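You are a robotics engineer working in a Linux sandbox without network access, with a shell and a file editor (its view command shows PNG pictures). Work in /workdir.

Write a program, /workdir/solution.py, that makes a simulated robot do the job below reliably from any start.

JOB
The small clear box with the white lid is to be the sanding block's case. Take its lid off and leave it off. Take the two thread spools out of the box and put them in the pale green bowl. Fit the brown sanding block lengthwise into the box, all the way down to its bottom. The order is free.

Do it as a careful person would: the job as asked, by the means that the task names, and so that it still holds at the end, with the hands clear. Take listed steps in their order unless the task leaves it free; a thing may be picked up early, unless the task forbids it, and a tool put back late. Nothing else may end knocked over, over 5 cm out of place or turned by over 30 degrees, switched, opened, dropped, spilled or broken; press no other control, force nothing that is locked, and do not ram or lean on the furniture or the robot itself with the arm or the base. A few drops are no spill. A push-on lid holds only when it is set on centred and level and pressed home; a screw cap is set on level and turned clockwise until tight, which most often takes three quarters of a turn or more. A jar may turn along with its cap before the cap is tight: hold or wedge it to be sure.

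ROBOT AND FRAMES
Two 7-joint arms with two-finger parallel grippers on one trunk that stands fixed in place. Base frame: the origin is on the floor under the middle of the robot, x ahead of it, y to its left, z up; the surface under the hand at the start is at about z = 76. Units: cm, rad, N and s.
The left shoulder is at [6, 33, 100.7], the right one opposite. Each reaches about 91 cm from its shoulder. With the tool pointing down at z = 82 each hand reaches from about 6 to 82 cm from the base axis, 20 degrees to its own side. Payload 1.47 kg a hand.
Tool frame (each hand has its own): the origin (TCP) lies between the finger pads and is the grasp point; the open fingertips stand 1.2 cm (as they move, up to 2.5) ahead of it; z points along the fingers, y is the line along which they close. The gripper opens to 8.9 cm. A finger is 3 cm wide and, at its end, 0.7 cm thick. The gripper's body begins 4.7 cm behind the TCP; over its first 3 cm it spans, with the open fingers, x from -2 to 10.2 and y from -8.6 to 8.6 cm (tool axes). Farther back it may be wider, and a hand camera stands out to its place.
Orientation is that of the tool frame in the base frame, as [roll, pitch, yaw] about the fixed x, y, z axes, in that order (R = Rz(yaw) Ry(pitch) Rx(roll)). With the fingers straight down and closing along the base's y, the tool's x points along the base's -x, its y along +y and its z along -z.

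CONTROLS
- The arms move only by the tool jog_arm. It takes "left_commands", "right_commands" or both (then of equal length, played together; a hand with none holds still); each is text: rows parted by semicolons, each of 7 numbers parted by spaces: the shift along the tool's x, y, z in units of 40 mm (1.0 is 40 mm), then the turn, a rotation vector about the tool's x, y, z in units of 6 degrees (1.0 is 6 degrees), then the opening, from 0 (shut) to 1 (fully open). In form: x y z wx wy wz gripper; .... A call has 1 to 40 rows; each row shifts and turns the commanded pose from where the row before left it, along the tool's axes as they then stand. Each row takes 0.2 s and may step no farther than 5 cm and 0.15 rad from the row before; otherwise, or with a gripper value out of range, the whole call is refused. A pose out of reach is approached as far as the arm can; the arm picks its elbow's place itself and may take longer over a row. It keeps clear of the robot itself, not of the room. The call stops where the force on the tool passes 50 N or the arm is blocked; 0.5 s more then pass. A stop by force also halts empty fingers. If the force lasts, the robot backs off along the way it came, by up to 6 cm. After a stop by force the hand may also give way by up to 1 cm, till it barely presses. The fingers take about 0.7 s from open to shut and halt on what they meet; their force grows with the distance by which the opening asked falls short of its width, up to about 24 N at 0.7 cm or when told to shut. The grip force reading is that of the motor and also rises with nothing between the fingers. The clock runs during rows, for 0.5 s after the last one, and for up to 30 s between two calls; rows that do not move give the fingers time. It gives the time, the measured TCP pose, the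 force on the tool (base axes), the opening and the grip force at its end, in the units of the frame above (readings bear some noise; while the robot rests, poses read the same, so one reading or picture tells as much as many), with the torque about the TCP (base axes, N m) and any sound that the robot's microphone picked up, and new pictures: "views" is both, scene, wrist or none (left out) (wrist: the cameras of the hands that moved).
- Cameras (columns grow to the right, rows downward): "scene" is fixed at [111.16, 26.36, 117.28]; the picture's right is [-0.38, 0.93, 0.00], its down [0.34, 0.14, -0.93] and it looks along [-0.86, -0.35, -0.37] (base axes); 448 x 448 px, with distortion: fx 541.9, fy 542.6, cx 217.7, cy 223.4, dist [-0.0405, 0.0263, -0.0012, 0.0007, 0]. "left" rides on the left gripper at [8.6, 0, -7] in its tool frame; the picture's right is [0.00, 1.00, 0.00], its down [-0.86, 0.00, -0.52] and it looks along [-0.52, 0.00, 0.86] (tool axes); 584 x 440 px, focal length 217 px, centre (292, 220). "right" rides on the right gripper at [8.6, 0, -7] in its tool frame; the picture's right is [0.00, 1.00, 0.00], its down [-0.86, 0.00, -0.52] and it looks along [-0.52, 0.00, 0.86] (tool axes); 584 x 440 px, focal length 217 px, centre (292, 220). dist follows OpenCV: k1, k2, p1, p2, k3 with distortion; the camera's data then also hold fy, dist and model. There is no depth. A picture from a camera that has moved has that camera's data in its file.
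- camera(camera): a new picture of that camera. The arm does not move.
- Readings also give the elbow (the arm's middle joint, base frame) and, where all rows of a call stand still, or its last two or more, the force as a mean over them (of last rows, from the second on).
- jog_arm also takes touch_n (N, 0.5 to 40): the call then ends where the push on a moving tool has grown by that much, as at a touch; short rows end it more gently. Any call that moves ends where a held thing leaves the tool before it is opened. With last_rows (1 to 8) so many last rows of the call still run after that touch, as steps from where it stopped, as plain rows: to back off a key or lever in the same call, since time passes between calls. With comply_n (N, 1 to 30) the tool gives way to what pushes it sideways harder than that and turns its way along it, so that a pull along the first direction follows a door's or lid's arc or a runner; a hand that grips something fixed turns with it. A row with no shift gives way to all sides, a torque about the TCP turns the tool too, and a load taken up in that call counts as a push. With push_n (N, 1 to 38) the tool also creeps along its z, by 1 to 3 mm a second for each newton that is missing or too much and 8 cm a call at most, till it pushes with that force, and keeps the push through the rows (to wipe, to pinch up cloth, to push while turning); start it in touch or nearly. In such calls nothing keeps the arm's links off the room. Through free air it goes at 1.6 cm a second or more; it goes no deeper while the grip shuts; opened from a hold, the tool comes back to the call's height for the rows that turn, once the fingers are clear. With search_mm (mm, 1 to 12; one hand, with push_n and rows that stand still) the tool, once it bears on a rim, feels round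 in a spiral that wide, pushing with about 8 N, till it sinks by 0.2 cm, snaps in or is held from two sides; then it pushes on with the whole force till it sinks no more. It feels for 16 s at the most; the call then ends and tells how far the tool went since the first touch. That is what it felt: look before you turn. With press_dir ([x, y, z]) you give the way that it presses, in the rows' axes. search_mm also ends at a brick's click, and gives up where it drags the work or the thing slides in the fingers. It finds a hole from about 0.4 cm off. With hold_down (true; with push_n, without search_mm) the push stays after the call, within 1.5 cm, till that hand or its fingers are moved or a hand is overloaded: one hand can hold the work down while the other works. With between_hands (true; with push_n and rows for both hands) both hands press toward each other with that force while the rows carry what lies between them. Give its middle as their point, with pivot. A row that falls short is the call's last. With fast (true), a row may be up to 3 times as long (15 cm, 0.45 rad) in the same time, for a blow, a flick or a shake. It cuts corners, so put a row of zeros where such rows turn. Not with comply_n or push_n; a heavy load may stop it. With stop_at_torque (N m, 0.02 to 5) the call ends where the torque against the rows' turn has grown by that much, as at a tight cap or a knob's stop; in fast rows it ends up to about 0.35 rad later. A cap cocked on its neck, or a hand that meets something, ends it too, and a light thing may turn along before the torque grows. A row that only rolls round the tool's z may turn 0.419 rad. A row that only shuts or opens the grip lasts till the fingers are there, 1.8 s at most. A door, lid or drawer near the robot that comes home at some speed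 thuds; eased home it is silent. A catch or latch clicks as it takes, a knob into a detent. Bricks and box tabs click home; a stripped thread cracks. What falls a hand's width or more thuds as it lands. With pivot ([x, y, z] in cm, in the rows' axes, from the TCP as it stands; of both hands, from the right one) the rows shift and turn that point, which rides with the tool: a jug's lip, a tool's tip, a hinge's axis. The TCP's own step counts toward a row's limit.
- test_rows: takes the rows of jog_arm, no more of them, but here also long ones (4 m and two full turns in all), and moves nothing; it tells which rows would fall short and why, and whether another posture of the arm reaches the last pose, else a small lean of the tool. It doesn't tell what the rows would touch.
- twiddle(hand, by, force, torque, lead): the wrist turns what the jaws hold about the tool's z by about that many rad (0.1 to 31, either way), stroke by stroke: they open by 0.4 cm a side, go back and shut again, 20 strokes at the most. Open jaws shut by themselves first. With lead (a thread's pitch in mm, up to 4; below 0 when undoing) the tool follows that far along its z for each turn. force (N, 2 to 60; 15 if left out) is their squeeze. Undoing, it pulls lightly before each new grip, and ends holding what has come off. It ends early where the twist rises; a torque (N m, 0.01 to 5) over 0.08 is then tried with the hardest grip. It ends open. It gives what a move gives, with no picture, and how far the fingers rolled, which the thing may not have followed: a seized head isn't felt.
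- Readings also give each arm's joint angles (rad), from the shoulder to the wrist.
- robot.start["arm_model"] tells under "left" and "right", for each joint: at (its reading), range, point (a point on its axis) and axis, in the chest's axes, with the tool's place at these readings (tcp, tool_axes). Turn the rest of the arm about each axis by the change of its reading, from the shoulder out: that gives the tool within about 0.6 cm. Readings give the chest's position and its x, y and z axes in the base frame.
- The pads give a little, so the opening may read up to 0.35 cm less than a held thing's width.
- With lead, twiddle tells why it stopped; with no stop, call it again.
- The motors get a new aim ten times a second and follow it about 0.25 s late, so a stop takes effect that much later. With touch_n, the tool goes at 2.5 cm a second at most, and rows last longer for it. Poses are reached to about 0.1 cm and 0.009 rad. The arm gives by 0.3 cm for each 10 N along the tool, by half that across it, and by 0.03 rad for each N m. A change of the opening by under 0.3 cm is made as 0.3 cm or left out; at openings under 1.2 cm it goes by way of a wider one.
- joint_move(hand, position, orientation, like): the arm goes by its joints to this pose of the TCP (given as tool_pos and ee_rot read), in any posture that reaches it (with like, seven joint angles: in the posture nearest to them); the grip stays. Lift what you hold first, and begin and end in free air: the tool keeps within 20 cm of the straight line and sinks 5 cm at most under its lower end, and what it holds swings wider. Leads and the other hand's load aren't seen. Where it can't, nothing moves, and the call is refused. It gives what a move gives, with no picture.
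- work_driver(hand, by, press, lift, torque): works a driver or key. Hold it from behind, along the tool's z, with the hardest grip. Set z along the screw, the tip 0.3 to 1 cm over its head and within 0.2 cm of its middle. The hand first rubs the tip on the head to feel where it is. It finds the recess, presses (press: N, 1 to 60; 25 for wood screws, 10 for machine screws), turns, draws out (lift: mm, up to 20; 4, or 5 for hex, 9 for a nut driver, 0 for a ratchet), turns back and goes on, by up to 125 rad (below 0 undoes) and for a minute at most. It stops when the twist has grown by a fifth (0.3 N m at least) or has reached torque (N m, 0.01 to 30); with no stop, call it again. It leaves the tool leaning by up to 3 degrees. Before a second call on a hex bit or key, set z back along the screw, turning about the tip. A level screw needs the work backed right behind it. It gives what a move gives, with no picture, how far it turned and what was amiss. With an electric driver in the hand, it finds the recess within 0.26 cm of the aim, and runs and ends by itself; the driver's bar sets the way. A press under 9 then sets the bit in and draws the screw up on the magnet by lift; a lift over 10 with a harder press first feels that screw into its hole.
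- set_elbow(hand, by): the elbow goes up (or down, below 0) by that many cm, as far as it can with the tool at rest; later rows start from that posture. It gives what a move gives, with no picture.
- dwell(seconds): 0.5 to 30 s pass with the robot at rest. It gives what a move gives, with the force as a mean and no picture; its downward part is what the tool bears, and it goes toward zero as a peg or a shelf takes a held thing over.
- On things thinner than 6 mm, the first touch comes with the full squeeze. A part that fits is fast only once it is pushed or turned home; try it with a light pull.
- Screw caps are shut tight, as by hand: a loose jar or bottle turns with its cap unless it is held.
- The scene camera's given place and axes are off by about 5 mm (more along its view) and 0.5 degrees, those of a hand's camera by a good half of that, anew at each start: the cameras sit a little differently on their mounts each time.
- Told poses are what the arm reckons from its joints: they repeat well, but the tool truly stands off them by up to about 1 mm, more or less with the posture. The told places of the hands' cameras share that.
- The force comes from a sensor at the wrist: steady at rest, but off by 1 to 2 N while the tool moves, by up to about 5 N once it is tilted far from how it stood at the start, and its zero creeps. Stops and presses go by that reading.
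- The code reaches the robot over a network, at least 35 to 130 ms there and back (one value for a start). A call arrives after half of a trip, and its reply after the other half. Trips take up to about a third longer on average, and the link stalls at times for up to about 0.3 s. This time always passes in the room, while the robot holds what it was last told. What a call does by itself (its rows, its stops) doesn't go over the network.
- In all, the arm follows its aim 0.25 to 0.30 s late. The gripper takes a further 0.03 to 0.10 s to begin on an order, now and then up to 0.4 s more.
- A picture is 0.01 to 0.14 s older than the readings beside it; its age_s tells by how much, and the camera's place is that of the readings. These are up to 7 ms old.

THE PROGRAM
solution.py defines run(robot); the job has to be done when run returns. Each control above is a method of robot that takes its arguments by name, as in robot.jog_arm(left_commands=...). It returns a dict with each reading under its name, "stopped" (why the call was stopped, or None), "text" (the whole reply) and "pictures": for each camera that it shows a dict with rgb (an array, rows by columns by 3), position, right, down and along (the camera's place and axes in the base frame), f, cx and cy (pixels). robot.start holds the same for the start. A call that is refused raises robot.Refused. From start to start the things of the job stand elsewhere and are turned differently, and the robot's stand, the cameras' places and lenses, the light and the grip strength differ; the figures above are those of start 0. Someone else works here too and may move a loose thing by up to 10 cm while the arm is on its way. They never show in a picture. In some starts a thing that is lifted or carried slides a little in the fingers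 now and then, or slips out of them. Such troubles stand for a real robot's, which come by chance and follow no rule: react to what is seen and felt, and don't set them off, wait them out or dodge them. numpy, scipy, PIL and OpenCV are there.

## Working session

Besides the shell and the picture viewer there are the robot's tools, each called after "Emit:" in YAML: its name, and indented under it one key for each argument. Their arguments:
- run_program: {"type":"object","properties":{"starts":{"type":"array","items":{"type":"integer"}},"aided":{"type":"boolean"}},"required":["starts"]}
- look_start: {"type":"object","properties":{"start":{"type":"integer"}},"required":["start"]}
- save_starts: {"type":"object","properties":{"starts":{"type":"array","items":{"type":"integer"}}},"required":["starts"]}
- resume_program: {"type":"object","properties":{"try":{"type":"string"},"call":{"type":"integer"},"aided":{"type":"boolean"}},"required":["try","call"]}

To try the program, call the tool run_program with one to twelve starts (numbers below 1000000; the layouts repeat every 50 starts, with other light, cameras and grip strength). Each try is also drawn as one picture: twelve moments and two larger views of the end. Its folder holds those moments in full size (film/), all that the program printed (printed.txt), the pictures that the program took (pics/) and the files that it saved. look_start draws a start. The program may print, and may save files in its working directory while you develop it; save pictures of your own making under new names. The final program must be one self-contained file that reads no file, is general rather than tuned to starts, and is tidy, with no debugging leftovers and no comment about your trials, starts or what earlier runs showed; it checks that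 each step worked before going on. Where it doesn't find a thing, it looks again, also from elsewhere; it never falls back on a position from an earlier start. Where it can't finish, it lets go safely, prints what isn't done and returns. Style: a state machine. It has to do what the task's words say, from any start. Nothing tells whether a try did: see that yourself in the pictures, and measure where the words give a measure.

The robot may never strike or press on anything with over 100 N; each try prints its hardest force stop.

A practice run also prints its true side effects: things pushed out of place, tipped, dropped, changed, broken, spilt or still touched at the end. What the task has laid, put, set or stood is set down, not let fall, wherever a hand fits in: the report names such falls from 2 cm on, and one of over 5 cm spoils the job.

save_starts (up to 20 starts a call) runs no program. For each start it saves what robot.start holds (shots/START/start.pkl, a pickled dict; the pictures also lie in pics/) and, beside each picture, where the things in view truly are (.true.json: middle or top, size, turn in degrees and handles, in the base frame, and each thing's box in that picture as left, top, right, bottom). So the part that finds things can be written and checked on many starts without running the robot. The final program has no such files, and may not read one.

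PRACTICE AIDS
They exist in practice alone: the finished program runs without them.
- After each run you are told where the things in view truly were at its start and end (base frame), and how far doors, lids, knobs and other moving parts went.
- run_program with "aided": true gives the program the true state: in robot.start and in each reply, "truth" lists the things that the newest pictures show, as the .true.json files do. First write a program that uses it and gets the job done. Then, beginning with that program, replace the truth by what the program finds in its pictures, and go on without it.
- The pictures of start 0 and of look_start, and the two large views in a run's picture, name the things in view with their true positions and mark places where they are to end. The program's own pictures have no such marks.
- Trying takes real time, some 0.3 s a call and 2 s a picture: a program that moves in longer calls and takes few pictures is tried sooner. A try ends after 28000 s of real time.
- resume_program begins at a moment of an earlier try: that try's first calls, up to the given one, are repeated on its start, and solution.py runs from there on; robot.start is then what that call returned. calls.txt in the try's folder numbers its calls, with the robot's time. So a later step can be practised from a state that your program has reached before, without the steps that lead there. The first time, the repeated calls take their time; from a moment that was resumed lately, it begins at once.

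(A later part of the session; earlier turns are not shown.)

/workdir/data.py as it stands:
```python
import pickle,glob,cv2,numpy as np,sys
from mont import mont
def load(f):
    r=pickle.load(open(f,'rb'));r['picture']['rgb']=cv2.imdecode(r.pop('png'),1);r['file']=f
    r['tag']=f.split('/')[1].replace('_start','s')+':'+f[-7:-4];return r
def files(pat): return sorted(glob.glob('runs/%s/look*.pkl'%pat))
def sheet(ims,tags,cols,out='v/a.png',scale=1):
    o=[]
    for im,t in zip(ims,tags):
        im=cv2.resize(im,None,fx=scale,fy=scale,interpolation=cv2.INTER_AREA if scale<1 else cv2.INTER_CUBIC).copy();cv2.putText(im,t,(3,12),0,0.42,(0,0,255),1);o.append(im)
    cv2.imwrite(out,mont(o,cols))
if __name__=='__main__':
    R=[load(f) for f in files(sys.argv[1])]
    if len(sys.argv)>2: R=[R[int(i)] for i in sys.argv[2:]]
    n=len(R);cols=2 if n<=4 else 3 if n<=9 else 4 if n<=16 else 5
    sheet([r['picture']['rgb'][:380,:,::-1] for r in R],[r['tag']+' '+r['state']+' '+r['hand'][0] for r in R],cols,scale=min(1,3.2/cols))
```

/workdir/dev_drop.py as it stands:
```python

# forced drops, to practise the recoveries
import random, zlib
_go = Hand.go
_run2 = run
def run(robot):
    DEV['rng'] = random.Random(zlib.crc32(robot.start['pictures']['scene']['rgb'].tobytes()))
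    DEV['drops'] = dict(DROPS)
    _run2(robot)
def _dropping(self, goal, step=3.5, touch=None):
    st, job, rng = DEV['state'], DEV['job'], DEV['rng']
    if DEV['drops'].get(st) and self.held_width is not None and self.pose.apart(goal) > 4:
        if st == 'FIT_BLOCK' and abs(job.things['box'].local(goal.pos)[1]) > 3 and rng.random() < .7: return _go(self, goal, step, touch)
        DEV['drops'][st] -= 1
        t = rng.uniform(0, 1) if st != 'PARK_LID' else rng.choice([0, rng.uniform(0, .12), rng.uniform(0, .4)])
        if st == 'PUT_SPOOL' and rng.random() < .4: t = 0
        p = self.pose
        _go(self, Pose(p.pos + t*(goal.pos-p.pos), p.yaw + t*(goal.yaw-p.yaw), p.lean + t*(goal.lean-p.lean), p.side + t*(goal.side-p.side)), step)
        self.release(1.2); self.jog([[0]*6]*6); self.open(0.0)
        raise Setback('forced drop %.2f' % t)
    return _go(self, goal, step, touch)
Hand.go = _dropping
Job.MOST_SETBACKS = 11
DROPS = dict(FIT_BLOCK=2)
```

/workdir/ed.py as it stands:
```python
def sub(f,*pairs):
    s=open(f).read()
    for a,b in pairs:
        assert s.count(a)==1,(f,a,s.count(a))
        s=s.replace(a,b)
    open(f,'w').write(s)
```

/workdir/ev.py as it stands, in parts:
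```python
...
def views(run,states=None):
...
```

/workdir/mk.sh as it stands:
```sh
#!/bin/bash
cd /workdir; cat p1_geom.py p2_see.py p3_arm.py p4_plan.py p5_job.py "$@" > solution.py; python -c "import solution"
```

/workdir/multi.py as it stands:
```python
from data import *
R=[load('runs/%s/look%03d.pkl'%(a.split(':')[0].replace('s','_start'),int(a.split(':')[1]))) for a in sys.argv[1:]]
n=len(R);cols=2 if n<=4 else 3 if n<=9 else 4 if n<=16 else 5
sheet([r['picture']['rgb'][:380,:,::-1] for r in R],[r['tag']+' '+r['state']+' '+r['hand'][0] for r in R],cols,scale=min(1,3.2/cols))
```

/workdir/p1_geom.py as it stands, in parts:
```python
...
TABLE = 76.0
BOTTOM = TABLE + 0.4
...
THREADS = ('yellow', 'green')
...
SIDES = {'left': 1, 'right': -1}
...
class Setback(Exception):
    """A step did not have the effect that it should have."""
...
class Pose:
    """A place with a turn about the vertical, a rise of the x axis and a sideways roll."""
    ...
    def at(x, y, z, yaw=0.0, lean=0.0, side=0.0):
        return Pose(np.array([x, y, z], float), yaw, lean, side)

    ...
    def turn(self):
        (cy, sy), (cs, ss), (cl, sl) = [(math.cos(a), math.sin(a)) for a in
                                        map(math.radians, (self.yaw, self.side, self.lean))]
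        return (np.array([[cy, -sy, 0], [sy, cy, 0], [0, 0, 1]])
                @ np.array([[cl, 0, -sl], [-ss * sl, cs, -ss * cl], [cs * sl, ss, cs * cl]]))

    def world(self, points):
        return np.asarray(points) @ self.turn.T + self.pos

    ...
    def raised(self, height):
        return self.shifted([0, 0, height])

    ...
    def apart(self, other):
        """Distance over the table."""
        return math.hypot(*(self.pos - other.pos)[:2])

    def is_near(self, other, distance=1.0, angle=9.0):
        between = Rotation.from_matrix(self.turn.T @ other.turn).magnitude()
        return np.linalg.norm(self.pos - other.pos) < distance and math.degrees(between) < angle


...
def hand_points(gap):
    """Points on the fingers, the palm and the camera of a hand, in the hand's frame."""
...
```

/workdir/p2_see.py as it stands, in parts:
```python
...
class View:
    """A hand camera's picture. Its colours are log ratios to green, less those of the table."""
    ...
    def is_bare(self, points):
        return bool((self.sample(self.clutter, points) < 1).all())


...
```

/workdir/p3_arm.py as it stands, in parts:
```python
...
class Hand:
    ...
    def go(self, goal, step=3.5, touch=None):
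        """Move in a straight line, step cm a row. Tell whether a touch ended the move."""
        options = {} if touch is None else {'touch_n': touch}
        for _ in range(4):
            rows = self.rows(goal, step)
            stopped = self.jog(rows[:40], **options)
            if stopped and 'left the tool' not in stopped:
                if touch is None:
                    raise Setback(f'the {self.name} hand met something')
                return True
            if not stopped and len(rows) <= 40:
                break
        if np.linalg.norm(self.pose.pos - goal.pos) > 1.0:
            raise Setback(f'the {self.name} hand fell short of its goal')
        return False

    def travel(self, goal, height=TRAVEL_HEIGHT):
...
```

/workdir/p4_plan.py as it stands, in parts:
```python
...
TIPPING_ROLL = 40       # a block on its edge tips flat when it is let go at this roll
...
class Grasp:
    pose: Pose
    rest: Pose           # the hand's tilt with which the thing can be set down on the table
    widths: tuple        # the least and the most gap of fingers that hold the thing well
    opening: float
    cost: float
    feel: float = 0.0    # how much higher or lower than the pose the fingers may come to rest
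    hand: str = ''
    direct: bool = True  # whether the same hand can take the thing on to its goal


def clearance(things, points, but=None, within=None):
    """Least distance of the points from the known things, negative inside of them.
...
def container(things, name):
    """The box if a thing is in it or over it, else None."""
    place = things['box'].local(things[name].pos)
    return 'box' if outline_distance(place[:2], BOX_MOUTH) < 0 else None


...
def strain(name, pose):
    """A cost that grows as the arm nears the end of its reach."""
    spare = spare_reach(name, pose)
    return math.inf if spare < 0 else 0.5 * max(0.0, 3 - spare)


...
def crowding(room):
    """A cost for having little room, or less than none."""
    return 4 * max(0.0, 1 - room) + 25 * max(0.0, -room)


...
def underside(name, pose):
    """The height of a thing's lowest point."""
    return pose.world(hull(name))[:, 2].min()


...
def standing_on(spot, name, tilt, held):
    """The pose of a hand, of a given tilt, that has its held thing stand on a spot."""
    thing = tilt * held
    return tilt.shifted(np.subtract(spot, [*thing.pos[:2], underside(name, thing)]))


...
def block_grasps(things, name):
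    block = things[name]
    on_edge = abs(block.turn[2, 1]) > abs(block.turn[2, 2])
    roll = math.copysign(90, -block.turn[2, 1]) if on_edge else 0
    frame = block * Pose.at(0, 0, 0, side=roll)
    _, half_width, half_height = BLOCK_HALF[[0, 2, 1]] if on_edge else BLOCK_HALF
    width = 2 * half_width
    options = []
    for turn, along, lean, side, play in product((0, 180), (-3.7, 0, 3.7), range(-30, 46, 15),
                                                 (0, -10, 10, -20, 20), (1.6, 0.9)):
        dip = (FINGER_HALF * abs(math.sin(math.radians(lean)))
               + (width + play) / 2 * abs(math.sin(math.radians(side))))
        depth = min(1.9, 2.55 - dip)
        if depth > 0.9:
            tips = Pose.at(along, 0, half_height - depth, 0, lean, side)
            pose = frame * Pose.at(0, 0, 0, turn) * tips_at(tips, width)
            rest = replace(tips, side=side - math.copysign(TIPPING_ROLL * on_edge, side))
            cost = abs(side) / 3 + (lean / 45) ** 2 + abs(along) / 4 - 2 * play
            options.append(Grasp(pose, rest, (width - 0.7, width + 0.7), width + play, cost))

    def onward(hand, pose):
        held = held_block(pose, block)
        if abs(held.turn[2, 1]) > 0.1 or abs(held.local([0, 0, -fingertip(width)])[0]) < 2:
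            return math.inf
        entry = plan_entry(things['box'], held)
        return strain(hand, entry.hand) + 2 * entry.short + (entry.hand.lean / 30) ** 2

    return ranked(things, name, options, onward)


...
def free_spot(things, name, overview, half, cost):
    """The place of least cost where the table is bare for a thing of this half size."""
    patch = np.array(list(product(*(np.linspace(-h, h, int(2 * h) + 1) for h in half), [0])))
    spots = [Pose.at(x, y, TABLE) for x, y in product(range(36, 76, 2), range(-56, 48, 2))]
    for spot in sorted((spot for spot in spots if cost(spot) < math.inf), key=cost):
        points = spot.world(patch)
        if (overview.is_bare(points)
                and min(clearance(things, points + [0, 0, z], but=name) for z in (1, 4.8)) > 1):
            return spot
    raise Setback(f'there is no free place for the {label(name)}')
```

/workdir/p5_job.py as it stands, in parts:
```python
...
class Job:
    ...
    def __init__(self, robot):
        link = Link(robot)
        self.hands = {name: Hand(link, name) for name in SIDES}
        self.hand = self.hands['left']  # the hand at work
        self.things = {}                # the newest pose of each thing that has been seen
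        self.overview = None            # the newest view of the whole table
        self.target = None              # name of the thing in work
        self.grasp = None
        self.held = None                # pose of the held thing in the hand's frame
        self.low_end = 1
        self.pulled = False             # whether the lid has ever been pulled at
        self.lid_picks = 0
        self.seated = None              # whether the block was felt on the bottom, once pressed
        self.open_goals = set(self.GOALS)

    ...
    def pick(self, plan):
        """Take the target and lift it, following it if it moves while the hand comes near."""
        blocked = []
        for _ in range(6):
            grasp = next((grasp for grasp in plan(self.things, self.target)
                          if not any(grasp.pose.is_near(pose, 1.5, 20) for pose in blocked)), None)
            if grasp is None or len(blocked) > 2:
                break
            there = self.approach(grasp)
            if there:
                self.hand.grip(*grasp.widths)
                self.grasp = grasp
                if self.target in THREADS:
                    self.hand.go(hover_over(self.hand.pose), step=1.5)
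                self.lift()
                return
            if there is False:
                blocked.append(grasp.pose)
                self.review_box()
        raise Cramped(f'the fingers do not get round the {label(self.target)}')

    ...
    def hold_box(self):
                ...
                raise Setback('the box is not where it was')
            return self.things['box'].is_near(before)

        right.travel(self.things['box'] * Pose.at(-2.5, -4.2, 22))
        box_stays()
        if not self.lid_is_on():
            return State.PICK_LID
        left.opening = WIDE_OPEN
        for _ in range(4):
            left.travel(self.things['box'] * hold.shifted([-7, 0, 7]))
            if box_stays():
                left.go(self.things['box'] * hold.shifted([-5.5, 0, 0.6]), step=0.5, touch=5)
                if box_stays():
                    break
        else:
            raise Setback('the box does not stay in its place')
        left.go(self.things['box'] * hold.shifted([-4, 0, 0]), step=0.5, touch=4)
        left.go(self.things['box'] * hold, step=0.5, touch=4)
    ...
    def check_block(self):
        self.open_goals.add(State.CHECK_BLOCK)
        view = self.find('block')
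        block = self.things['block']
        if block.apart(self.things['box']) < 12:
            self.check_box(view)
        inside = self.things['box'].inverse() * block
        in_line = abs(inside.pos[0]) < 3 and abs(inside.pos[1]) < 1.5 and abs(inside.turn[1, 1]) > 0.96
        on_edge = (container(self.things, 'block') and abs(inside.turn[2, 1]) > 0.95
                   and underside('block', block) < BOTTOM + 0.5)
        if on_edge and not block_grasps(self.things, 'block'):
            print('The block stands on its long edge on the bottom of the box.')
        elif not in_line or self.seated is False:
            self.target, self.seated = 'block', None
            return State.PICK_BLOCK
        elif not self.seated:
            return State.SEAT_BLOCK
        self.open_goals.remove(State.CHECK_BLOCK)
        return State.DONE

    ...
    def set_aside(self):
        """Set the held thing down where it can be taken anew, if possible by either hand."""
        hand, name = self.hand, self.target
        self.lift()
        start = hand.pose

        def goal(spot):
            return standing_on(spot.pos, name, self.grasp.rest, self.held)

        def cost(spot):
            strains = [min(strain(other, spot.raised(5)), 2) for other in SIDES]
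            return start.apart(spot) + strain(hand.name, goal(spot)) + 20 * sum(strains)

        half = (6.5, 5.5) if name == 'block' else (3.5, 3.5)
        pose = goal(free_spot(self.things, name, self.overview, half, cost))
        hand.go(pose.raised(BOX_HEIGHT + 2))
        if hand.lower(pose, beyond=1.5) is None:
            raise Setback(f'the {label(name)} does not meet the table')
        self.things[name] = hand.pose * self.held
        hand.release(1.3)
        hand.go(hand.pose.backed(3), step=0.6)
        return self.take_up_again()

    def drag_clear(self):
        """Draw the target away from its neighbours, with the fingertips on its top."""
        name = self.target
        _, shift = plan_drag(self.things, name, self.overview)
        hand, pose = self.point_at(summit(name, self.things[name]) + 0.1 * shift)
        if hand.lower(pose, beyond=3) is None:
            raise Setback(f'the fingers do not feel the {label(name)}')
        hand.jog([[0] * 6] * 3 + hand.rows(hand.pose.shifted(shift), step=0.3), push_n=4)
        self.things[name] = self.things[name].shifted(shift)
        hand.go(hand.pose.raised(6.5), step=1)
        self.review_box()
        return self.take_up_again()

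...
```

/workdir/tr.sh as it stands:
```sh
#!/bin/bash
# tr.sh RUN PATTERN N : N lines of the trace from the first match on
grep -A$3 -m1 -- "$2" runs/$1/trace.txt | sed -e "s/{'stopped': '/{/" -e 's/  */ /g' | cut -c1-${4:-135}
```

```bash
cd /workdir && cat > c19.py <<'E'
from ev import *
import sys
ims=[]
for r,v in views('038_start81',['SURVEY']):
    if len(ims)>=4: break
    for s in ((None,r['sight']) if len(ims)==0 else (r['sight'],)):
        v=View(r['picture'],Pose.at(*r['pose']),r['gap'],s)
        im=r['picture']['rgb'][...,::-1].copy()
        im[np.nan_to_num(v.clutter,nan=0)>=1]//=2
        print(r['state'],v.table_colour,v.table_edge)
        ims.append(im[:380])
cv2.imwrite('v/a.png',np.vstack([np.hstack(ims[:2]),np.hstack(ims[2:4])]))
E
python c19.py; grep "out of reach" runs/038_start81/trace.txt runs/038_start76/trace.txt | cut -c1-260; grep -n "joint 1" -r runs/*/trace.txt | cut -c1-110 | head
```

```text
SURVEY [0.11 0.01] 46.0
SURVEY [0.11 0.01] 46.0
SURVEY [0.11 0.01] 46.0
SURVEY [0.11 0.01] 46.0
runs/038_start81/trace.txt:    321.0 r [65.8  -6.28 90.4 ] 1 15 -27 F [-0.6, 0.0, -0.7] gap 3.0  {'right hand out of reach, approached as far as the arm can': 'row 5 (row 5: joint 1 at its end (1 is at the shoulder); short by 2.3 '}
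runs/038_start76/trace.txt:    413.5 l [ 53.77 -26.05  82.78] 2 15 -0 F [0.5, -0.2, 0.6] gap 0.0  {'left hand out of reach, approached as far as the arm can': 'row 19 (row 19: the arm is stretched; short by 0.0 cm and 0.0 rad)'}
runs/038_start76/trace.txt:    415.1 l [ 53.71 -26.04  83.83] 2 15 -0 F [0.2, -0.1, 0.7] gap 0.0  {'left hand out of reach, approached as far as the arm can': 'row 2 (row 2: the arm is stretched; short by 0.8 cm and 0.0 rad)'}
runs/038_start76/trace.txt:    418.4 l [ 53.69 -25.94  85.75] 2 15 -0 F [0.2, -0.3, 0.7] gap 1.29  {'left hand out of reach, approached as far as the arm can': 'row 2 (row 2: the arm is stretched; short by 0.7 cm and 0.0 rad)'}
runs/038_start81/trace.txt:245:    321.0 r [65.8  -6.28 90.4 ] 1 15 -27 F [-0.6, 0.0, -0.7] gap 3.0  {'right h
```

View /workdir/v/a.png

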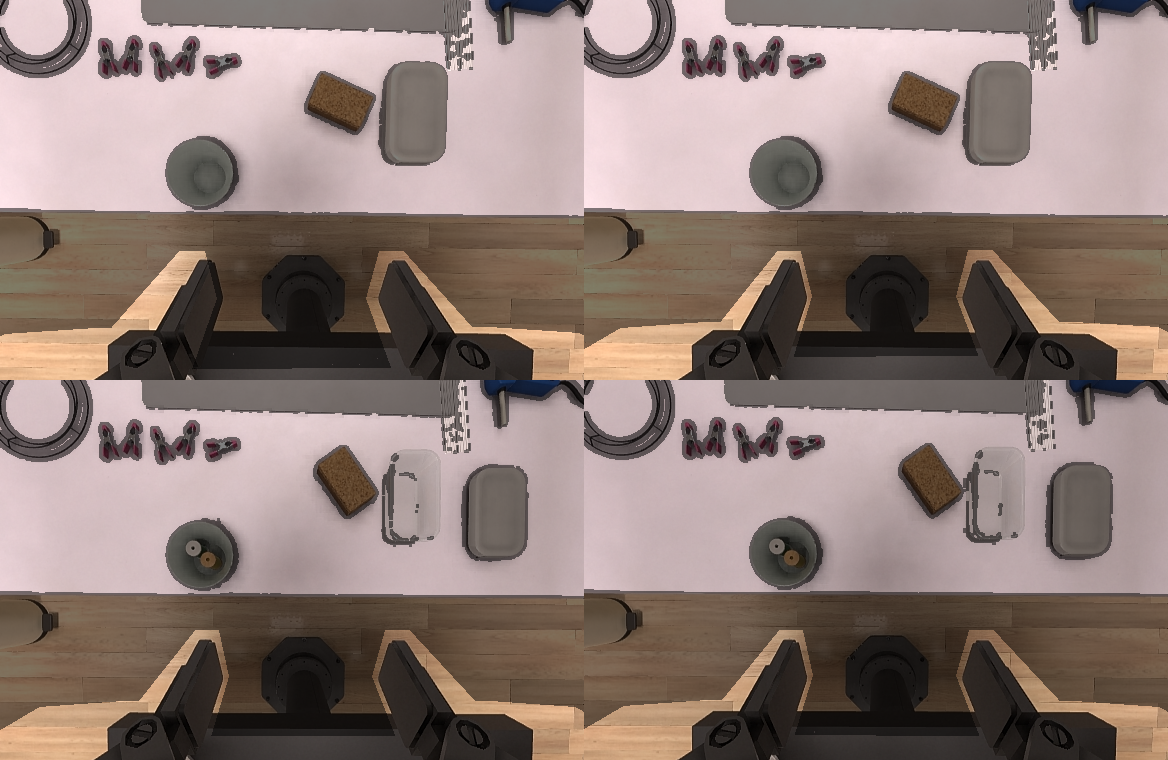

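```bash
cd /workdir && python - <<'E'
from ed import sub
sub('p3_arm.py',
('''        for _ in range(4):
            rows = self.rows(goal, step)''','''        for _ in range(5):
            rows = self.rows(goal, step)'''),
('''            if not stopped and len(rows) <= 40:
                break
        if np.linalg.norm(self.pose.pos - goal.pos) > 1.0:
            raise Setback(f'the {self.name} hand fell short of its goal')
        return False
''','''            if not stopped and len(rows) <= 40 and self.pose.is_near(goal):
                return False
        raise Setback(f'the {self.name} hand fell short of its goal')
'''))
sub('p4_plan.py',
('''    hand: str = \'\'
''','''    roll: float = 0.0    # by how much the thing is to be tipped over as it is set down
    hand: str = \'\'
'''),
('''            rest = replace(tips, side=side - math.copysign(TIPPING_ROLL * on_edge, side))
''',''),
('''            options.append(Grasp(pose, rest, (width - 0.7, width + 0.7), width + play, cost))''',
'''            options.append(Grasp(pose, tips, (width - 0.7, width + 0.7), width + play, cost,
                                 roll=TIPPING_ROLL * on_edge))'''))
sub('p5_job.py',
('''        start = hand.pose

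        def goal(spot):
            return standing_on(spot.pos, name, self.grasp.rest, self.held)

        def cost(spot):
            strains = [min(strain(other, spot.raised(5)), 2) for other in SIDES]
            return start.apart(spot) + strain(hand.name, goal(spot)) + 20 * sum(strains)
''','''        start = hand.pose
        tilt = Pose.at(0, 0, 0, side=-SIDES[hand.name] * self.grasp.roll) * self.grasp.rest

        def goal(spot):
            return standing_on(spot.pos, name, tilt, self.held)

        def cost(spot):
            pose = goal(spot)
            room = clearance(self.things, pose.world(hand_points(self.grasp.opening)), name)
            strains = [min(strain(other, spot.raised(5)), 2) for other in SIDES]
            return start.apart(spot) + strain(hand.name, pose) + crowding(room) + 20 * sum(strains)
'''),
('''        self.lid_picks = 0
''','''        self.lid_picks = 0
        self.dragged = None             # name of the thing dragged since the last grip
'''),
('''                self.grasp = grasp
                if self.target in THREADS:''','''                self.grasp, self.dragged = grasp, None
                if self.target in THREADS:'''),
('''        name = self.target
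        _, shift = plan_drag''','''        name = self.dragged = self.target
        _, shift = plan_drag'''),
('''        on_edge = (container(self.things, 'block') and abs(inside.turn[2, 1]) > 0.95
                   and underside('block', block) < BOTTOM + 0.5)
        if on_edge and not block_grasps(self.things, 'block'):
            print('The block stands on its long edge on the bottom of the box.')
''','''        on_edge = (container(self.things, 'block') and abs(inside.turn[0, 0]) > 0.96
                   and not in_line and underside('block', block) < BOTTOM + 0.5)
        if on_edge and self.dragged == 'block' and not block_grasps(self.things, 'block'):
            print('The block rests on a long edge on the bottom of the box.')
'''))
sub('p4_plan.py',
('''    spots = [Pose.at(x, y, TABLE) for x, y in product(range(36, 76, 2), range(-56, 48, 2))]
    for spot in sorted((spot for spot in spots if cost(spot) < math.inf), key=cost):
        points = spot.world(patch)
        if (overview.is_bare(points)
                and min(clearance(things, points + [0, 0, z], but=name) for z in (1, 4.8)) > 1):
            return spot
''','''    spots = [Pose.at(x, y, TABLE) for x, y in product(range(36, 76, 2), range(-56, 48, 2))]
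    for spot in sorted((spot for spot in spots if overview.is_bare(spot.world(patch))), key=cost):
        room = min(clearance(things, spot.raised(z).world(patch), name) for z in (1, 4.8))
        if room > 1 and cost(spot) < math.inf:
            return spot
'''))
E
./mk.sh dev.py dev_drop.py
```

```text
(no output)
```

Emit:
run_program:
  starts: [76,81,82,83,84,85]
  aided: true

```text
start 76: the program ran to its end; ended at 226 s after 125 calls; force stops 0; side effects: none; picture: runs/039_start76/film.png
truly, at the start (base frame, cm): notions box middle [53.0, -10.0, 79.0], turned 0.0 degrees; thread spool middle [50.0, -10.0, 78.5], turned -90.0 degrees; bead bowl middle [51.2, 29.4, 78.6], turned -23.0 degrees; thread spool middle [56.0, -10.0, 78.5], turned -90.0 degrees; sanding block middle [61.9, 12.4, 77.5], turned 134.0 degrees; lid middle [53.0, -10.0, 81.9], turned 0.0 degrees; spring clamp middle [64.3, 25.5, 76.5], turned -75.0 degrees; fifth clamp jaw middle [65.5, 26.2, 76.5], turned to -0.0 degrees (shut 0.0, open 34.0); spring clamp middle [66.3, 32.0, 76.5], turned -24.0 degrees; fourth clamp jaw middle [66.5, 33.3, 76.5], turned to -0.0 degrees (shut 0.0, open 34.0); spring clamp middle [65.6, 37.3, 76.5], turned 22.0 degrees; third clamp jaw middle [64.8, 38.4, 76.5], turned to -0.0 degrees (shut 0.0, open 34.0); glue stick middle [72.3, -29.9, 77.4], slid to 0.0 (shut 0.0, open 6.0); spring clamp middle [66.2, 42.9, 76.5], turned -12.0 degrees; second clamp jaw middle [66.2, 44.3, 76.5], turned to -0.0 degrees (shut 0.0, open 34.0)
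truly, at the end (base frame, cm): notions box middle [53.0, -11.3, 79.0], turned 0.0 degrees; thread spool middle [49.9, 29.4, 78.5], turned -96.0 degrees; bead bowl middle [51.2, 29.4, 78.6], turned -23.0 degrees; thread spool middle [53.1, 29.2, 78.5], turned -95.0 degrees; sanding block middle [53.0, -11.3, 79.4], turned 180.0 degrees; lid middle [52.0, -28.0, 77.8], turned 0.0 degrees; first clamp jaw middle [65.4, 49.1, 76.5], turned to -0.0 degrees (shut 0.0, open 34.0); spring clamp middle [66.0, 47.8, 76.5], turned 10.0 degrees; second clamp jaw middle [66.2, 44.3, 76.5], turned to -0.0 degrees (shut 0.0, open 34.0); spring clamp middle [66.2, 42.9, 76.5], turned -12.0 degrees; third clamp jaw middle [64.8, 38.4, 76.5], turned to -0.0 degrees (shut 0.0, open 34.0); spring clamp middle [65.6, 37.3, 76.5], turned 22.0 degrees; fourth clamp jaw middle [66.5, 33.3, 76.5], turned to -0.0 degrees (shut 0.0, open 34.0); spring clamp middle [66.3, 32.0, 76.5], turned -24.0 degrees; spring clamp middle [64.3, 25.5, 76.5], turned -75.0 degrees; fifth clamp jaw middle [65.5, 26.2, 76.5], turned to -0.0 degrees (shut 0.0, open 34.0)
truly, parts that move: fifth clamp jaw turns from 0 (shut) to 34 (open) degrees: -0 at the start, -0 to -0 on the way, -0 at the end; fourth clamp jaw turns from 0 (shut) to 34 (open) degrees: -0 at the start, -0 to -0 on the way, -0 at the end; third clamp jaw turns from 0 (shut) to 34 (open) degrees: -0 at the start, -0 to -0 on the way, -0 at the end; glue stick slides from 0 (shut) to 60 (open) mm: 0 at the start, 0 to 0 on the way, 0 at the end; second clamp jaw turns from 0 (shut) to 34 (open) degrees: -0 at the start, -0 to -0 on the way, -0 at the end; first clamp jaw turns from 0 (shut) to 34 (open) degrees: -0 at the start, -0 to -0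 on the way, -0 at the end
n22 FIT_BLOCK: forced drop 0.84
n26 PICK_BLOCK: the fingers do not get round the block
The block rests on a long edge on the bottom of the box.
Done: the lid off the box; both spools in the bowl; the block down in the box
looks 29 cpu 11 press []

start 81: the program ran to its end; ended at 646 s after 362 calls; force stops 0; side effects: scrap tub was pushed out of place; picture: runs/039_start81/film.png
truly, at the start (base frame, cm): notions box middle [63.0, -15.0, 79.0], turned 0.0 degrees; thread spool middle [60.0, -15.0, 78.5], turned -90.0 degrees; bead bowl middle [52.5, 23.3, 78.6], turned -67.0 degrees; thread spool middle [66.0, -15.0, 78.5], turned -90.0 degrees; sanding block middle [67.0, -2.5, 77.5], turned -114.0 degrees; lid middle [63.0, -15.0, 81.9], turned 0.0 degrees
truly, at the end (base frame, cm): notions box middle [74.4, -17.4, 79.0], turned -117.0 degrees; thread spool middle [51.5, 22.3, 78.5], turned -31.0 degrees; bead bowl middle [52.5, 23.3, 78.6], turned -67.0 degrees; thread spool middle [53.7, 24.9, 78.5], turned -39.0 degrees; sanding block middle [46.7, -25.7, 79.1], turned 78.0 degrees
truly, parts that move: third clamp jaw turns from 0 (shut) to 34 (open) degrees: -0 at the start, -0 to -0 on the way, -0 at the end; second clamp jaw turns from 0 (shut) to 34 (open) degrees: -0 at the start, -0 to -0 on the way, -0 at the end; first clamp jaw turns from 0 (shut) to 34 (open) degrees: -0 at the start, -0 to -0 on the way, -0 at the end; fourth clamp jaw turns from 0 (shut) to 34 (open) degrees: -0 at the start, -0 to -0 on the way, -0 at the end; fifth clamp jaw turns from 0 (shut) to 34 (open) degrees: -0 at the start, -0 to -0 on the way, -0 at the end; glue stick slides from 0 (shut) to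 60 (open) mm: 0 at the start, 0 to 0 on the way, 0 at the end; glue gun trigger turns from 0 (shut) to 17 (open) degrees: -0 at the start, -0 to -0 on the way, -0 at the end
moved 5.8 see n20 PICK_BLOCK block: 72.8 -3.0 77.5 y68 l-0 s0 | ([72.8, -2.8, 77.5], -112.0, 0)
n23 FIT_BLOCK: the right hand fell short of its goal
aside block direct
n28 FIT_BLOCK: forced drop 0.64
n34 PICK_BLOCK: the right hand lost what it held
aside block planned
n45 FIT_BLOCK: forced drop 0.37
n51 PICK_BLOCK: the right hand lost what it held
n57 FIT_BLOCK: the right hand lost what it held
held n63 -3.7 0.0 -2.6 y-0 l15 s-0 -> None
held n64 -3.7 0.0 -2.6 y-0 l15 s-0 -> None
! see n64 FIT_BLOCK box: None | ([61.7, -22.4, 79.0], -27.0, 0)
held n65 -3.7 0.0 -2.6 y-0 l15 s-0 -> None
! see n65 FIT_BLOCK box: None | ([61.7, -22.4, 79.0], -27.0, 0)
held n66 -3.7 0.0 -2.6 y-0 l15 s-0 -> None
! see n66 FIT_BLOCK box: None | ([61.7, -22.4, 79.0], -27.0, 0)
held n67 -3.7 0.0 -2.6 y-0 l15 s-0 -> None
moved 6.9 see n67 FIT_BLOCK box: 61.6 -22.4 76.0 y-27 l-0 s0 | ([61.7, -22.4, 79.0], -27.0, 0)
held n68 -3.7 0.0 -2.6 y-0 l15 s-0 -> None
! see n68 FIT_BLOCK box: None | ([74.4, -17.4, 79.0], -117.0, 0)
held n69 -3.7 0.0 -2.6 y-0 l15 s-0 -> None
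! see n69 FIT_BLOCK box: None | ([74.4, -17.4, 79.0], -117.0, 0)
n70 FIT_BLOCK: the right hand lost what it held
! see n73 CHECK_LID box: None | ([74.4, -17.4, 79.0], -117.0, 0)
n77 CHECK_LID: the box is not where it was
n81 SURVEY: not found: box
n85 SURVEY: not found: box
n89 SURVEY: not found: box
n93 SURVEY: not found: box
Not done: the lid off the box; the block down in the box
looks 93 cpu 30 press []

start 82: the program ran to its end; ended at 364 s after 214 calls; force stops 0; side effects: none; picture: runs/039_start82/film.png
truly, at the start (base frame, cm): notions box middle [58.0, -10.0, 79.0], turned 0.0 degrees; thread spool middle [55.0, -10.0, 78.5], turned -90.0 degrees; bead bowl middle [48.2, 17.3, 78.6], turned -99.0 degrees; thread spool middle [61.0, -10.0, 78.5], turned -90.0 degrees; sanding block middle [62.4, 9.0, 77.5], turned -98.0 degrees; lid middle [58.0, -10.0, 81.9], turned 0.0 degrees; glue stick middle [77.3, -29.9, 77.4], slid to 0.0 (shut 0.0, open 6.0)
truly, at the end (base frame, cm): notions box middle [58.4, -10.3, 79.0], turned 0.0 degrees; thread spool middle [47.0, 17.7, 78.5], turned 164.0 degrees; bead bowl middle [48.2, 17.3, 78.6], turned -99.0 degrees; thread spool middle [50.0, 16.6, 78.5], turned -112.0 degrees; sanding block middle [58.3, -10.3, 78.6], turned -180.0 degrees; lid middle [57.9, -28.0, 77.8], turned 0.0 degrees
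truly, parts that move: glue stick slides from 0 (shut) to 60 (open) mm: 0 at the start, 0 to 0 on the way, 0 at the end; first clamp jaw turns from 0 (shut) to 34 (open) degrees: -0 at the start, -0 to -0 on the way, -0 at the end; second clamp jaw turns from 0 (shut) to 34 (open) degrees: -0 at the start, -0 to -0 on the way, -0 at the end; third clamp jaw turns from 0 (shut) to 34 (open) degrees: -0 at the start, -0 to -0 on the way, -0 at the end; fourth clamp jaw turns from 0 (shut) to 34 (open) degrees: -0 at the start, -0 to -0 on the way, -0 at the end; fifth clamp jaw turns from 0 (shut) to 34 (open) degrees: -0 at the start, -0 to -0 on the way, -0 at the end; glue gun switch slides from 0 (shut) to 6 (open) mm: -0 at the start, -0 to -0 on the way, -0 at the end; glue gun trigger turns from 0 (shut) to 17 (open) degrees: -0 at the start, -0 to -0 on the way, -0 at the end
moved 6.5 see n15 PICK_SPOOL green: 54.5 -9.8 78.5 y0 l0 s0 | ([54.7, -9.8, 78.5], -90.0, 0)
moved 6.5 see n16 PICK_SPOOL green: 54.5 -10.0 78.5 y0 l0 s0 | ([54.7, -9.8, 78.5], -90.0, 0)
n25 FIT_BLOCK: forced drop 0.81
aside block planned
n35 FIT_BLOCK: forced drop 0.38
Done: the lid off the box; both spools in the bowl; the block down in the box
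looks 47 cpu 18 press [0.49, 0.91, 0.42]

start 83: the program ran to its end; ended at 362 s after 202 calls; force stops 0; side effects: none; picture: runs/039_start83/film.png
truly, at the start (base frame, cm): notions box middle [58.0, -5.0, 79.0], turned 0.0 degrees; thread spool middle [55.0, -5.0, 78.5], turned -90.0 degrees; bead bowl middle [48.5, 30.4, 78.6], turned -25.0 degrees; thread spool middle [61.0, -5.0, 78.5], turned -90.0 degrees; sanding block middle [65.3, 7.9, 77.5], turned -63.0 degrees; spring clamp middle [69.3, 30.5, 76.5], turned -75.0 degrees; fifth clamp jaw middle [70.5, 31.2, 76.5], turned to -0.0 degrees (shut 0.0, open 34.0); lid middle [58.0, -5.0, 81.9], turned 0.0 degrees; spring clamp middle [71.3, 37.0, 76.5], turned -24.0 degrees; fourth clamp jaw middle [71.5, 38.3, 76.5], turned to -0.0 degrees (shut 0.0, open 34.0); spring clamp middle [70.6, 42.3, 76.5], turned 22.0 degrees; third clamp jaw middle [69.8, 43.4, 76.5], turned to -0.0 degrees (shut 0.0, open 34.0); spring clamp middle [71.2, 47.9, 76.5], turned -12.0 degrees; second clamp jaw middle [71.1, 49.3, 76.5], turned to -0.0 degrees (shut 0.0, open 34.0); spring clamp middle [71.0, 52.8, 76.5], turned 10.0 degrees; first clamp jaw middle [70.4, 54.1, 76.5], turned to -0.0 degrees (shut 0.0, open 34.0)
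truly, at the end (base frame, cm): notions box middle [58.8, -6.4, 79.0], turned -4.0 degrees; thread spool middle [47.2, 30.5, 78.5], turned -4.0 degrees; bead bowl middle [48.5, 30.4, 78.6], turned -25.0 degrees; thread spool middle [50.5, 30.4, 78.5], turned -94.0 degrees; sanding block middle [58.7, -6.4, 78.6], turned -4.0 degrees; lid middle [57.9, -23.9, 77.8], turned 0.0 degrees; third clamp jaw middle [69.8, 43.4, 76.5], turned to -0.0 degrees (shut 0.0, open 34.0); first clamp jaw middle [70.4, 54.1, 76.5], turned to -0.0 degrees (shut 0.0, open 34.0); spring clamp middle [71.0, 52.8, 76.5], turned 10.0 degrees; spring clamp middle [71.2, 47.9, 76.5], turned -12.0 degrees; second clamp jaw middle [71.1, 49.3, 76.5], turned to -0.0 degrees (shut 0.0, open 34.0); spring clamp middle [70.6, 42.3, 76.5], turned 22.0 degrees; spring clamp middle [71.3, 37.0, 76.5], turned -24.0 degrees; fourth clamp jaw middle [71.5, 38.3, 76.5], turned to -0.0 degrees (shut 0.0, open 34.0); spring clamp middle [69.3, 30.5, 76.5], turned -75.0 degrees
truly, parts that move: fifth clamp jaw turns from 0 (shut) to 34 (open) degrees: -0 at the start, -0 to -0 on the way, -0 at the end; fourth clamp jaw turns from 0 (shut) to 34 (open) degrees: -0 at the start, -0 to -0 on the way, -0 at the end; third clamp jaw turns from 0 (shut) to 34 (open) degrees: -0 at the start, -0 to -0 on the way, -0 at the end; second clamp jaw turns from 0 (shut) to 34 (open) degrees: -0 at the start, -0 to -0 on the way, -0 at the end; first clamp jaw turns from 0 (shut) to 34 (open) degrees: -0 at the start, -0 to -0 on the way, -0 at the end; glue stick slides from 0 (shut) to 60 (open) mm: 0 at the start, 0 to 0 on the way, 0 at the end; glue gun trigger turns from 0 (shut) to 17 (open) degrees: -0 at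 the start, -0 to -0 on the way, -0 at the end
n22 FIT_BLOCK: forced drop 0.83
! see n27 PICK_BLOCK block: 56.9 -6.2 79.1 y8 l-0 s90 | ([58.9, -6.0, 79.5], 6.0, 90)
aside block planned
n33 FIT_BLOCK: forced drop 0.13
Done: the lid off the box; both spools in the bowl; the block down in the box
looks 45 cpu 16 press [0.52, 1.17, 0.45]

start 84: the program ran to its end; ended at 306 s after 179 calls; force stops 0; side effects: none; picture: runs/039_start84/film.png
truly, at the start (base frame, cm): notions box middle [53.0, -5.0, 79.0], turned 0.0 degrees; thread spool middle [50.0, -5.0, 78.5], turned -90.0 degrees; bead bowl middle [51.0, 32.1, 78.6], turned -145.0 degrees; thread spool middle [56.0, -5.0, 78.5], turned -90.0 degrees; sanding block middle [67.3, 16.8, 77.5], turned 102.0 degrees; lid middle [53.0, -5.0, 81.9], turned 0.0 degrees; spring clamp middle [64.3, 30.5, 76.5], turned -75.0 degrees; fifth clamp jaw middle [65.5, 31.2, 76.5], turned to -0.0 degrees (shut 0.0, open 34.0); spring clamp middle [66.3, 37.0, 76.5], turned -24.0 degrees; fourth clamp jaw middle [66.5, 38.3, 76.5], turned to -0.0 degrees (shut 0.0, open 34.0); spring clamp middle [65.6, 42.3, 76.5], turned 22.0 degrees; third clamp jaw middle [64.8, 43.4, 76.5], turned to -0.0 degrees (shut 0.0, open 34.0)
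truly, at the end (base frame, cm): notions box middle [53.3, -5.6, 79.0], turned -3.0 degrees; thread spool middle [49.6, 32.1, 78.5], turned 179.0 degrees; bead bowl middle [51.0, 32.1, 78.6], turned -145.0 degrees; thread spool middle [53.0, 32.1, 78.5], turned -91.0 degrees; sanding block middle [53.4, -5.6, 78.6], turned 177.0 degrees; third clamp jaw middle [64.8, 43.4, 76.5], turned to -0.0 degrees (shut 0.0, open 34.0); first clamp jaw middle [65.4, 54.1, 76.5], turned to -0.0 degrees (shut 0.0, open 34.0); spring clamp middle [66.0, 52.8, 76.5], turned 10.0 degrees; spring clamp middle [66.2, 47.9, 76.5], turned -12.0 degrees; second clamp jaw middle [66.2, 49.3, 76.5], turned to -0.0 degrees (shut 0.0, open 34.0); spring clamp middle [65.6, 42.3, 76.5], turned 22.0 degrees; lid middle [53.8, -23.9, 77.8], turned 0.0 degrees; fourth clamp jaw middle [66.5, 38.3, 76.5], turned to -0.0 degrees (shut 0.0, open 34.0); spring clamp middle [66.3, 37.0, 76.5], turned -24.0 degrees; spring clamp middle [64.3, 30.5, 76.5], turned -75.0 degrees; fifth clamp jaw middle [65.5, 31.2, 76.5], turned to -0.0 degrees (shut 0.0, open 34.0)
truly, parts that move: fifth clamp jaw turns from 0 (shut) to 34 (open) degrees: -0 at the start, -0 to -0 on the way, -0 at the end; fourth clamp jaw turns from 0 (shut) to 34 (open) degrees: -0 at the start, -0 to -0 on the way, -0 at the end; third clamp jaw turns from 0 (shut) to 34 (open) degrees: -0 at the start, -0 to -0 on the way, -0 at the end; first clamp jaw turns from 0 (shut) to 34 (open) degrees: -0 at the start, -0 to -0 on the way, -0 at the end; second clamp jaw turns from 0 (shut) to 34 (open) degrees: -0 at the start, -0 to -0 on the way, -0 at the end; glue stick slides from 0 (shut) to 60 (open) mm: 0 at the start, 0 to 0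 on the way, 0 at the end; glue gun switch slides from 0 (shut) to 6 (open) mm: -0 at the start, -0 to -0 on the way, -0 at the end
n22 FIT_BLOCK: forced drop 0.60
n29 FIT_BLOCK: forced drop 0.40
Done: the lid off the box; both spools in the bowl; the block down in the box
looks 41 cpu 15 press [0.51, 1.17, 0.49]

start 85: the program ran to its end; ended at 420 s after 240 calls; force stops 0; side effects: none; picture: runs/039_start85/film.png
truly, at the start (base frame, cm): notions box middle [63.0, -10.0, 79.0], turned 0.0 degrees; bead bowl middle [57.4, 7.9, 78.6], turned -142.0 degrees; sanding block middle [71.0, 9.9, 77.5], turned 83.0 degrees; lid middle [63.0, -10.0, 81.9], turned 0.0 degrees; spring clamp middle [74.3, 25.5, 76.5], turned -75.0 degrees; fifth clamp jaw middle [75.5, 26.1, 76.5], turned to -0.0 degrees (shut 0.0, open 34.0); spring clamp middle [76.3, 32.0, 76.5], turned -24.0 degrees; fourth clamp jaw middle [76.5, 33.3, 76.5], turned to -0.0 degrees (shut 0.0, open 34.0)
truly, at the end (base frame, cm): notions box middle [63.2, -10.2, 79.0], turned 0.0 degrees; thread spool middle [56.1, 7.6, 78.5], turned 35.0 degrees; bead bowl middle [57.3, 8.4, 78.6], turned -148.0 degrees; thread spool middle [58.8, 9.6, 78.5], turned 33.0 degrees; sanding block middle [63.1, -10.2, 78.6], turned 0.0 degrees; lid middle [63.9, -29.5, 77.8], turned -1.0 degrees
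truly, parts that move: fifth clamp jaw turns from 0 (shut) to 34 (open) degrees: -0 at the start, -0 to -0 on the way, -0 at the end; fourth clamp jaw turns from 0 (shut) to 34 (open) degrees: -0 at the start, -0 to -0 on the way, -0 at the end; first clamp jaw turns from 0 (shut) to 34 (open) degrees: -0 at the start, -0 to -0 on the way, -0 at the end; third clamp jaw turns from 0 (shut) to 34 (open) degrees: -0 at the start, -0 to -0 on the way, -0 at the end; second clamp jaw turns from 0 (shut) to 34 (open) degrees: -0 at the start, -0 to -0 on the way, -0 at the end; glue stick slides from 0 (shut) to 60 (open) mm: 0 at the start, 0 to 0 on the way, 0 at the end; glue gun trigger turns from 0 (shut) to 17 (open) degrees: -0 at the start, -0 to -0 on the way, -0 at the end; glue gun switch slides from 0 (shut) to 6 (open) mm: -0 at the start, -0 to -0 on the way, -0 at the end
n21 FIT_BLOCK: forced drop 0.80
n27 PICK_BLOCK: the left fingers stopped at 5.4 cm
n31 PICK_BLOCK: the fingers do not get round the block
n37 PICK_BLOCK: the fingers do not get round the block
! see n42 FIT_BLOCK box: None | ([63.0, -10.1, 79.0], 0.0, 0)
n44 FIT_BLOCK: forced drop 0.40
Done: the lid off the box; both spools in the bowl; the block down in the box
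looks 56 cpu 18 press [0.06, 0.87, 0.0]
```

```bash
cd /workdir && ./tr.sh 039_start81 'see n20' 16 250; echo ...; ./tr.sh 039_start81 'see n32' 9 170; echo ...;  ./tr.sh 039_start81 'see n49' 9 170; echo ...; ./tr.sh 039_start81 'see n55' 11 170; echo ...; ./tr.sh 039_start81 'see n61' 14 170; python multi.py 039s81:62 039s81:63 039s81:64 039s81:73
```

```text
 see n20 PICK_BLOCK block: 72.8 -3.0 77.5 y68 l-0 s0 | ([72.8, -2.8, 77.5], -112.0, 0)
 176.4 l [69.48 2.99 89. ] 67 -15 0 F [-0.3, 0.0, 0.0] gap 7.76 
 181.2 l [ 40.3 50.02 104.18] -0 -0 0 F [-0.1, -0.1, -0.2] gap 7.76 
 185.0 r [70.55 -8.94 89.03] 67 15 0 F [0.7, -0.8, 0.2] gap 7.8 
 186.0 r [70.28 -8.66 86.49] 68 15 -0 F [-0.1, 0.0, -0.2] gap 7.8 
 see n21 PICK_BLOCK block: 72.8 -3.0 77.5 y68 l-0 s0 | ([72.8, -2.8, 77.5], -112.0, 0)
 187.0 r [70.46 -8.77 86.51] 68 15 0 F [0.1, -0.2, 0.0] gap 7.8 
 190.2 r [71.1 -7.17 80.21] 68 15 0 F [0.1, 0.2, -0.3] gap 7.8 4 
 192.3 r [71.28 -6.91 79.17] 68 15 -0 F [0.1, 0.0, -0.2] gap 7.8 3 
 see n22 PICK_BLOCK block: 72.7 -3.0 77.5 y67 l-0 s0 | ([72.8, -2.8, 77.5], -112.0, 0)
 194.1 r [71.26 -6.9 79.16] 68 15 -0 F [0.0, 0.2, -0.1] gap 6.2 
 195.3 r [71.26 -6.9 79.16] 68 15 -0 F [0.2, 0.2, -0.2] gap 6.2 
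 197.1 r [71.25 -6.94 86.73] 68 15 -0 F [-0.2, -0.2, -0.8] gap 6.2 
FIT_BLOCK 197s n23 right [71.16 -6.96 79.09] 68 15 0 7.800000000000001 -1.1
 199.5 r [63.2 -6.55 90.43] 17 -11 -0 F [0.2, -0.3, -0.7] gap 6.2 {'right hand out of reach, approached as far as the arm can': 'row 9 (row 9: joint 1 at its end (1 is at the shoulder); short by 0.8 '}
 200.3 r [62.97 -6.62 90.6 ] 16 -12 -0 F [0.1, -0.2, -0.5] gap 6.2 {'right hand out of reach, approached as far as the arm can': 'row 1 (row 1: joint 1 at its end (1 is at the shoulder); short by 0.8 '}
 201.1 r [62.73 -6.72 90.72] 14 -13 -0 F [0.1, -0.3, -1.0] gap 6.2 {'right hand out of reach, approached as far as the arm can': 'row 1 (row 1: joint 1 at its end (1 is at the shoulder); short by 0.7 '}
...
 see n32 PICK_BLOCK block: 62.8 -16.4 79.1 y-8 l-0 s90 | ([62.7, -16.5, 79.5], 172.0, 90)
 271.9 r [ 59.17 -15.84 86.8 ] -9 -0 -0 F [0.1, -0.4, 0.1] gap 3.88 
 273.7 r [ 59.08 -15.95 83.93] -8 0 0 F [0.1, 0.0, -0.1] gap 3.88 4 
 275.9 r [ 59.21 -15.9 82.86] -8 0 0 F [0.1, -0.1, 0.1] gap 3.88 3 
 see n33 PICK_BLOCK block: 62.7 -16.3 79.4 y-172 l-165 s84 | ([62.7, -16.5, 79.5], 172.0, 90)
 277.6 r [ 59.21 -15.9 82.88] -8 0 0 F [0.2, -0.2, 0.4] gap 3.0 
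 278.8 r [ 59.21 -15.9 82.88] -8 0 0 F [0.0, 0.0, 0.4] gap 3.0 
 280.1 r [ 59.19 -15.83 88.61] -8 0 -0 F [-0.7, -0.2, 0.2] gap 0.15 {stopped in row 5 (right hand): the held thing left the tool; the comma'}
RECOVER 280s n34
 281.5 r [ 59.21 -15.84 88.58] -8 0 -0 F [0.0, -0.1, -0.3] gap 1.27 
...
 see n49 PICK_BLOCK block: 53.7 4.8 77.5 y6 l-0 s0 | ([54.0, 4.7, 77.5], -174.0, 0)
 388.4 r [44.64 3.78 86.54] 6 30 0 F [-0.2, 0.0, 0.1] gap 7.8 
 392.2 r [48.41 4.23 80.06] 6 30 -0 F [0.0, -0.2, -0.2] gap 7.8 4 
 394.6 r [49.05 4.14 78.95] 6 30 0 F [-0.2, 0.1, 0.2] gap 7.8 3 
 see n50 PICK_BLOCK block: 53.9 4.7 77.3 y6 l-1 s0 | ([54.0, 4.7, 77.5], -174.0, 0)
 396.3 r [49.03 4.15 78.97] 6 30 0 F [-0.1, 0.3, 0.7] gap 6.2 
 397.5 r [49.04 4.15 78.97] 6 30 0 F [0.0, 0.3, 0.6] gap 6.2 
 399.1 r [49.05 4.15 85.32] 6 30 0 F [-0.7, 0.2, 0.3] gap 0.04 {stopped in row 6 (right hand): the held thing left the tool; the comma'}
RECOVER 399s n51
 400.5 r [49.05 4.13 85.34] 7 30 0 F [0.1, -0.1, 0.1] gap 1.27 
...
 see n55 PICK_BLOCK block: 53.4 4.7 77.5 y7 l-0 s0 | ([53.7, 4.7, 77.5], -173.0, 0)
 430.6 r [44.31 3.6 86.47] 7 30 -0 F [0.3, 0.0, -0.4] gap 7.8 
 434.2 r [48.14 4.12 79.98] 7 30 0 F [0.1, 0.0, 0.1] gap 7.8 4 
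 436.4 r [48.7 4.11 79. ] 6 30 -0 F [0.2, 0.2, 0.0] gap 7.8 3 
 see n56 PICK_BLOCK block: 53.5 4.7 77.2 y7 l-1 s0 | ([53.7, 4.7, 77.5], -173.0, 0)
 438.3 r [48.69 4.11 79.02] 6 30 -0 F [-0.2, 0.1, 0.3] gap 6.2 
 439.5 r [48.69 4.11 79.02] 6 30 -0 F [0.2, 0.0, 0.1] gap 6.2 
 441.3 r [48.66 4.13 86.63] 6 30 -0 F [0.6, -0.2, -0.6] gap 6.2 
FIT_BLOCK 441s n57 right [48.87 4.12 78.98] 6 30 0 7.800000000000001 -1.8
 443.3 r [60.15 -6.85 91.58] -2 -4 -0 F [0.3, 0.1, 0.0] gap 0.0 {stopped in row 6 (right hand): the held thing left the tool; the comma'}
RECOVER 443s n57
 444.7 r [60.12 -6.84 91.58] -2 -4 -0 F [0.3, 0.0, 0.1] gap 1.27 
...
 see n61 PICK_BLOCK block: 57.9 -6.7 77.5 y42 l-0 s0 | ([57.8, -6.5, 77.5], -137.0, 0)
 476.2 r [62.39 -2.54 86.56] 42 -15 -0 F [0.3, -0.1, -0.3] gap 7.8 
 479.6 r [61.18 -3.65 80.13] 42 -15 -0 F [0.2, -0.3, 0.0] gap 7.8 4 
 481.7 r [61. -3.88 79.03] 42 -15 0 F [0.2, -0.5, 0.0] gap 7.8 3 
 see n62 PICK_BLOCK block: 57.8 -6.8 77.5 y42 l-0 s0 | ([57.8, -6.5, 77.5], -137.0, 0)
 483.3 r [61. -3.88 79.05] 42 -15 0 F [0.1, -0.4, 0.3] gap 6.2 
 484.5 r [61. -3.88 79.05] 42 -15 0 F [0.1, -0.3, 0.5] gap 6.2 
 486.3 r [60.96 -3.81 86.64] 42 -15 0 F [0.1, -0.3, 0.2] gap 6.24 
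FIT_BLOCK 486s n63 right [60.8 -3.78 79.09] 42 -15 0 7.800000000000001 -1.1
 488.8 r [65.91 -6.9 91.7 ] -2 21 0 F [0.1, 0.2, -0.5] gap 6.2 
 held -3.7 0.0 -2.6 y-0 l15 s-0 -> None
 see n63 FIT_BLOCK box: 63.2 -15.7 76.0 y-2 l-0 s0 | ([63.1, -15.7, 79.0], -2.0, 0)
 491.1 r [ 65.89 -15.8 91.63] -2 21 0 F [0.3, -0.2, -0.3] gap 6.2 
 held -3.7 0.0 -2.6 y-0 l15 s-0 -> None
 see n64 FIT_BLOCK box: None | ([61.7, -22.4, 79.0], -27.0, 0)
```

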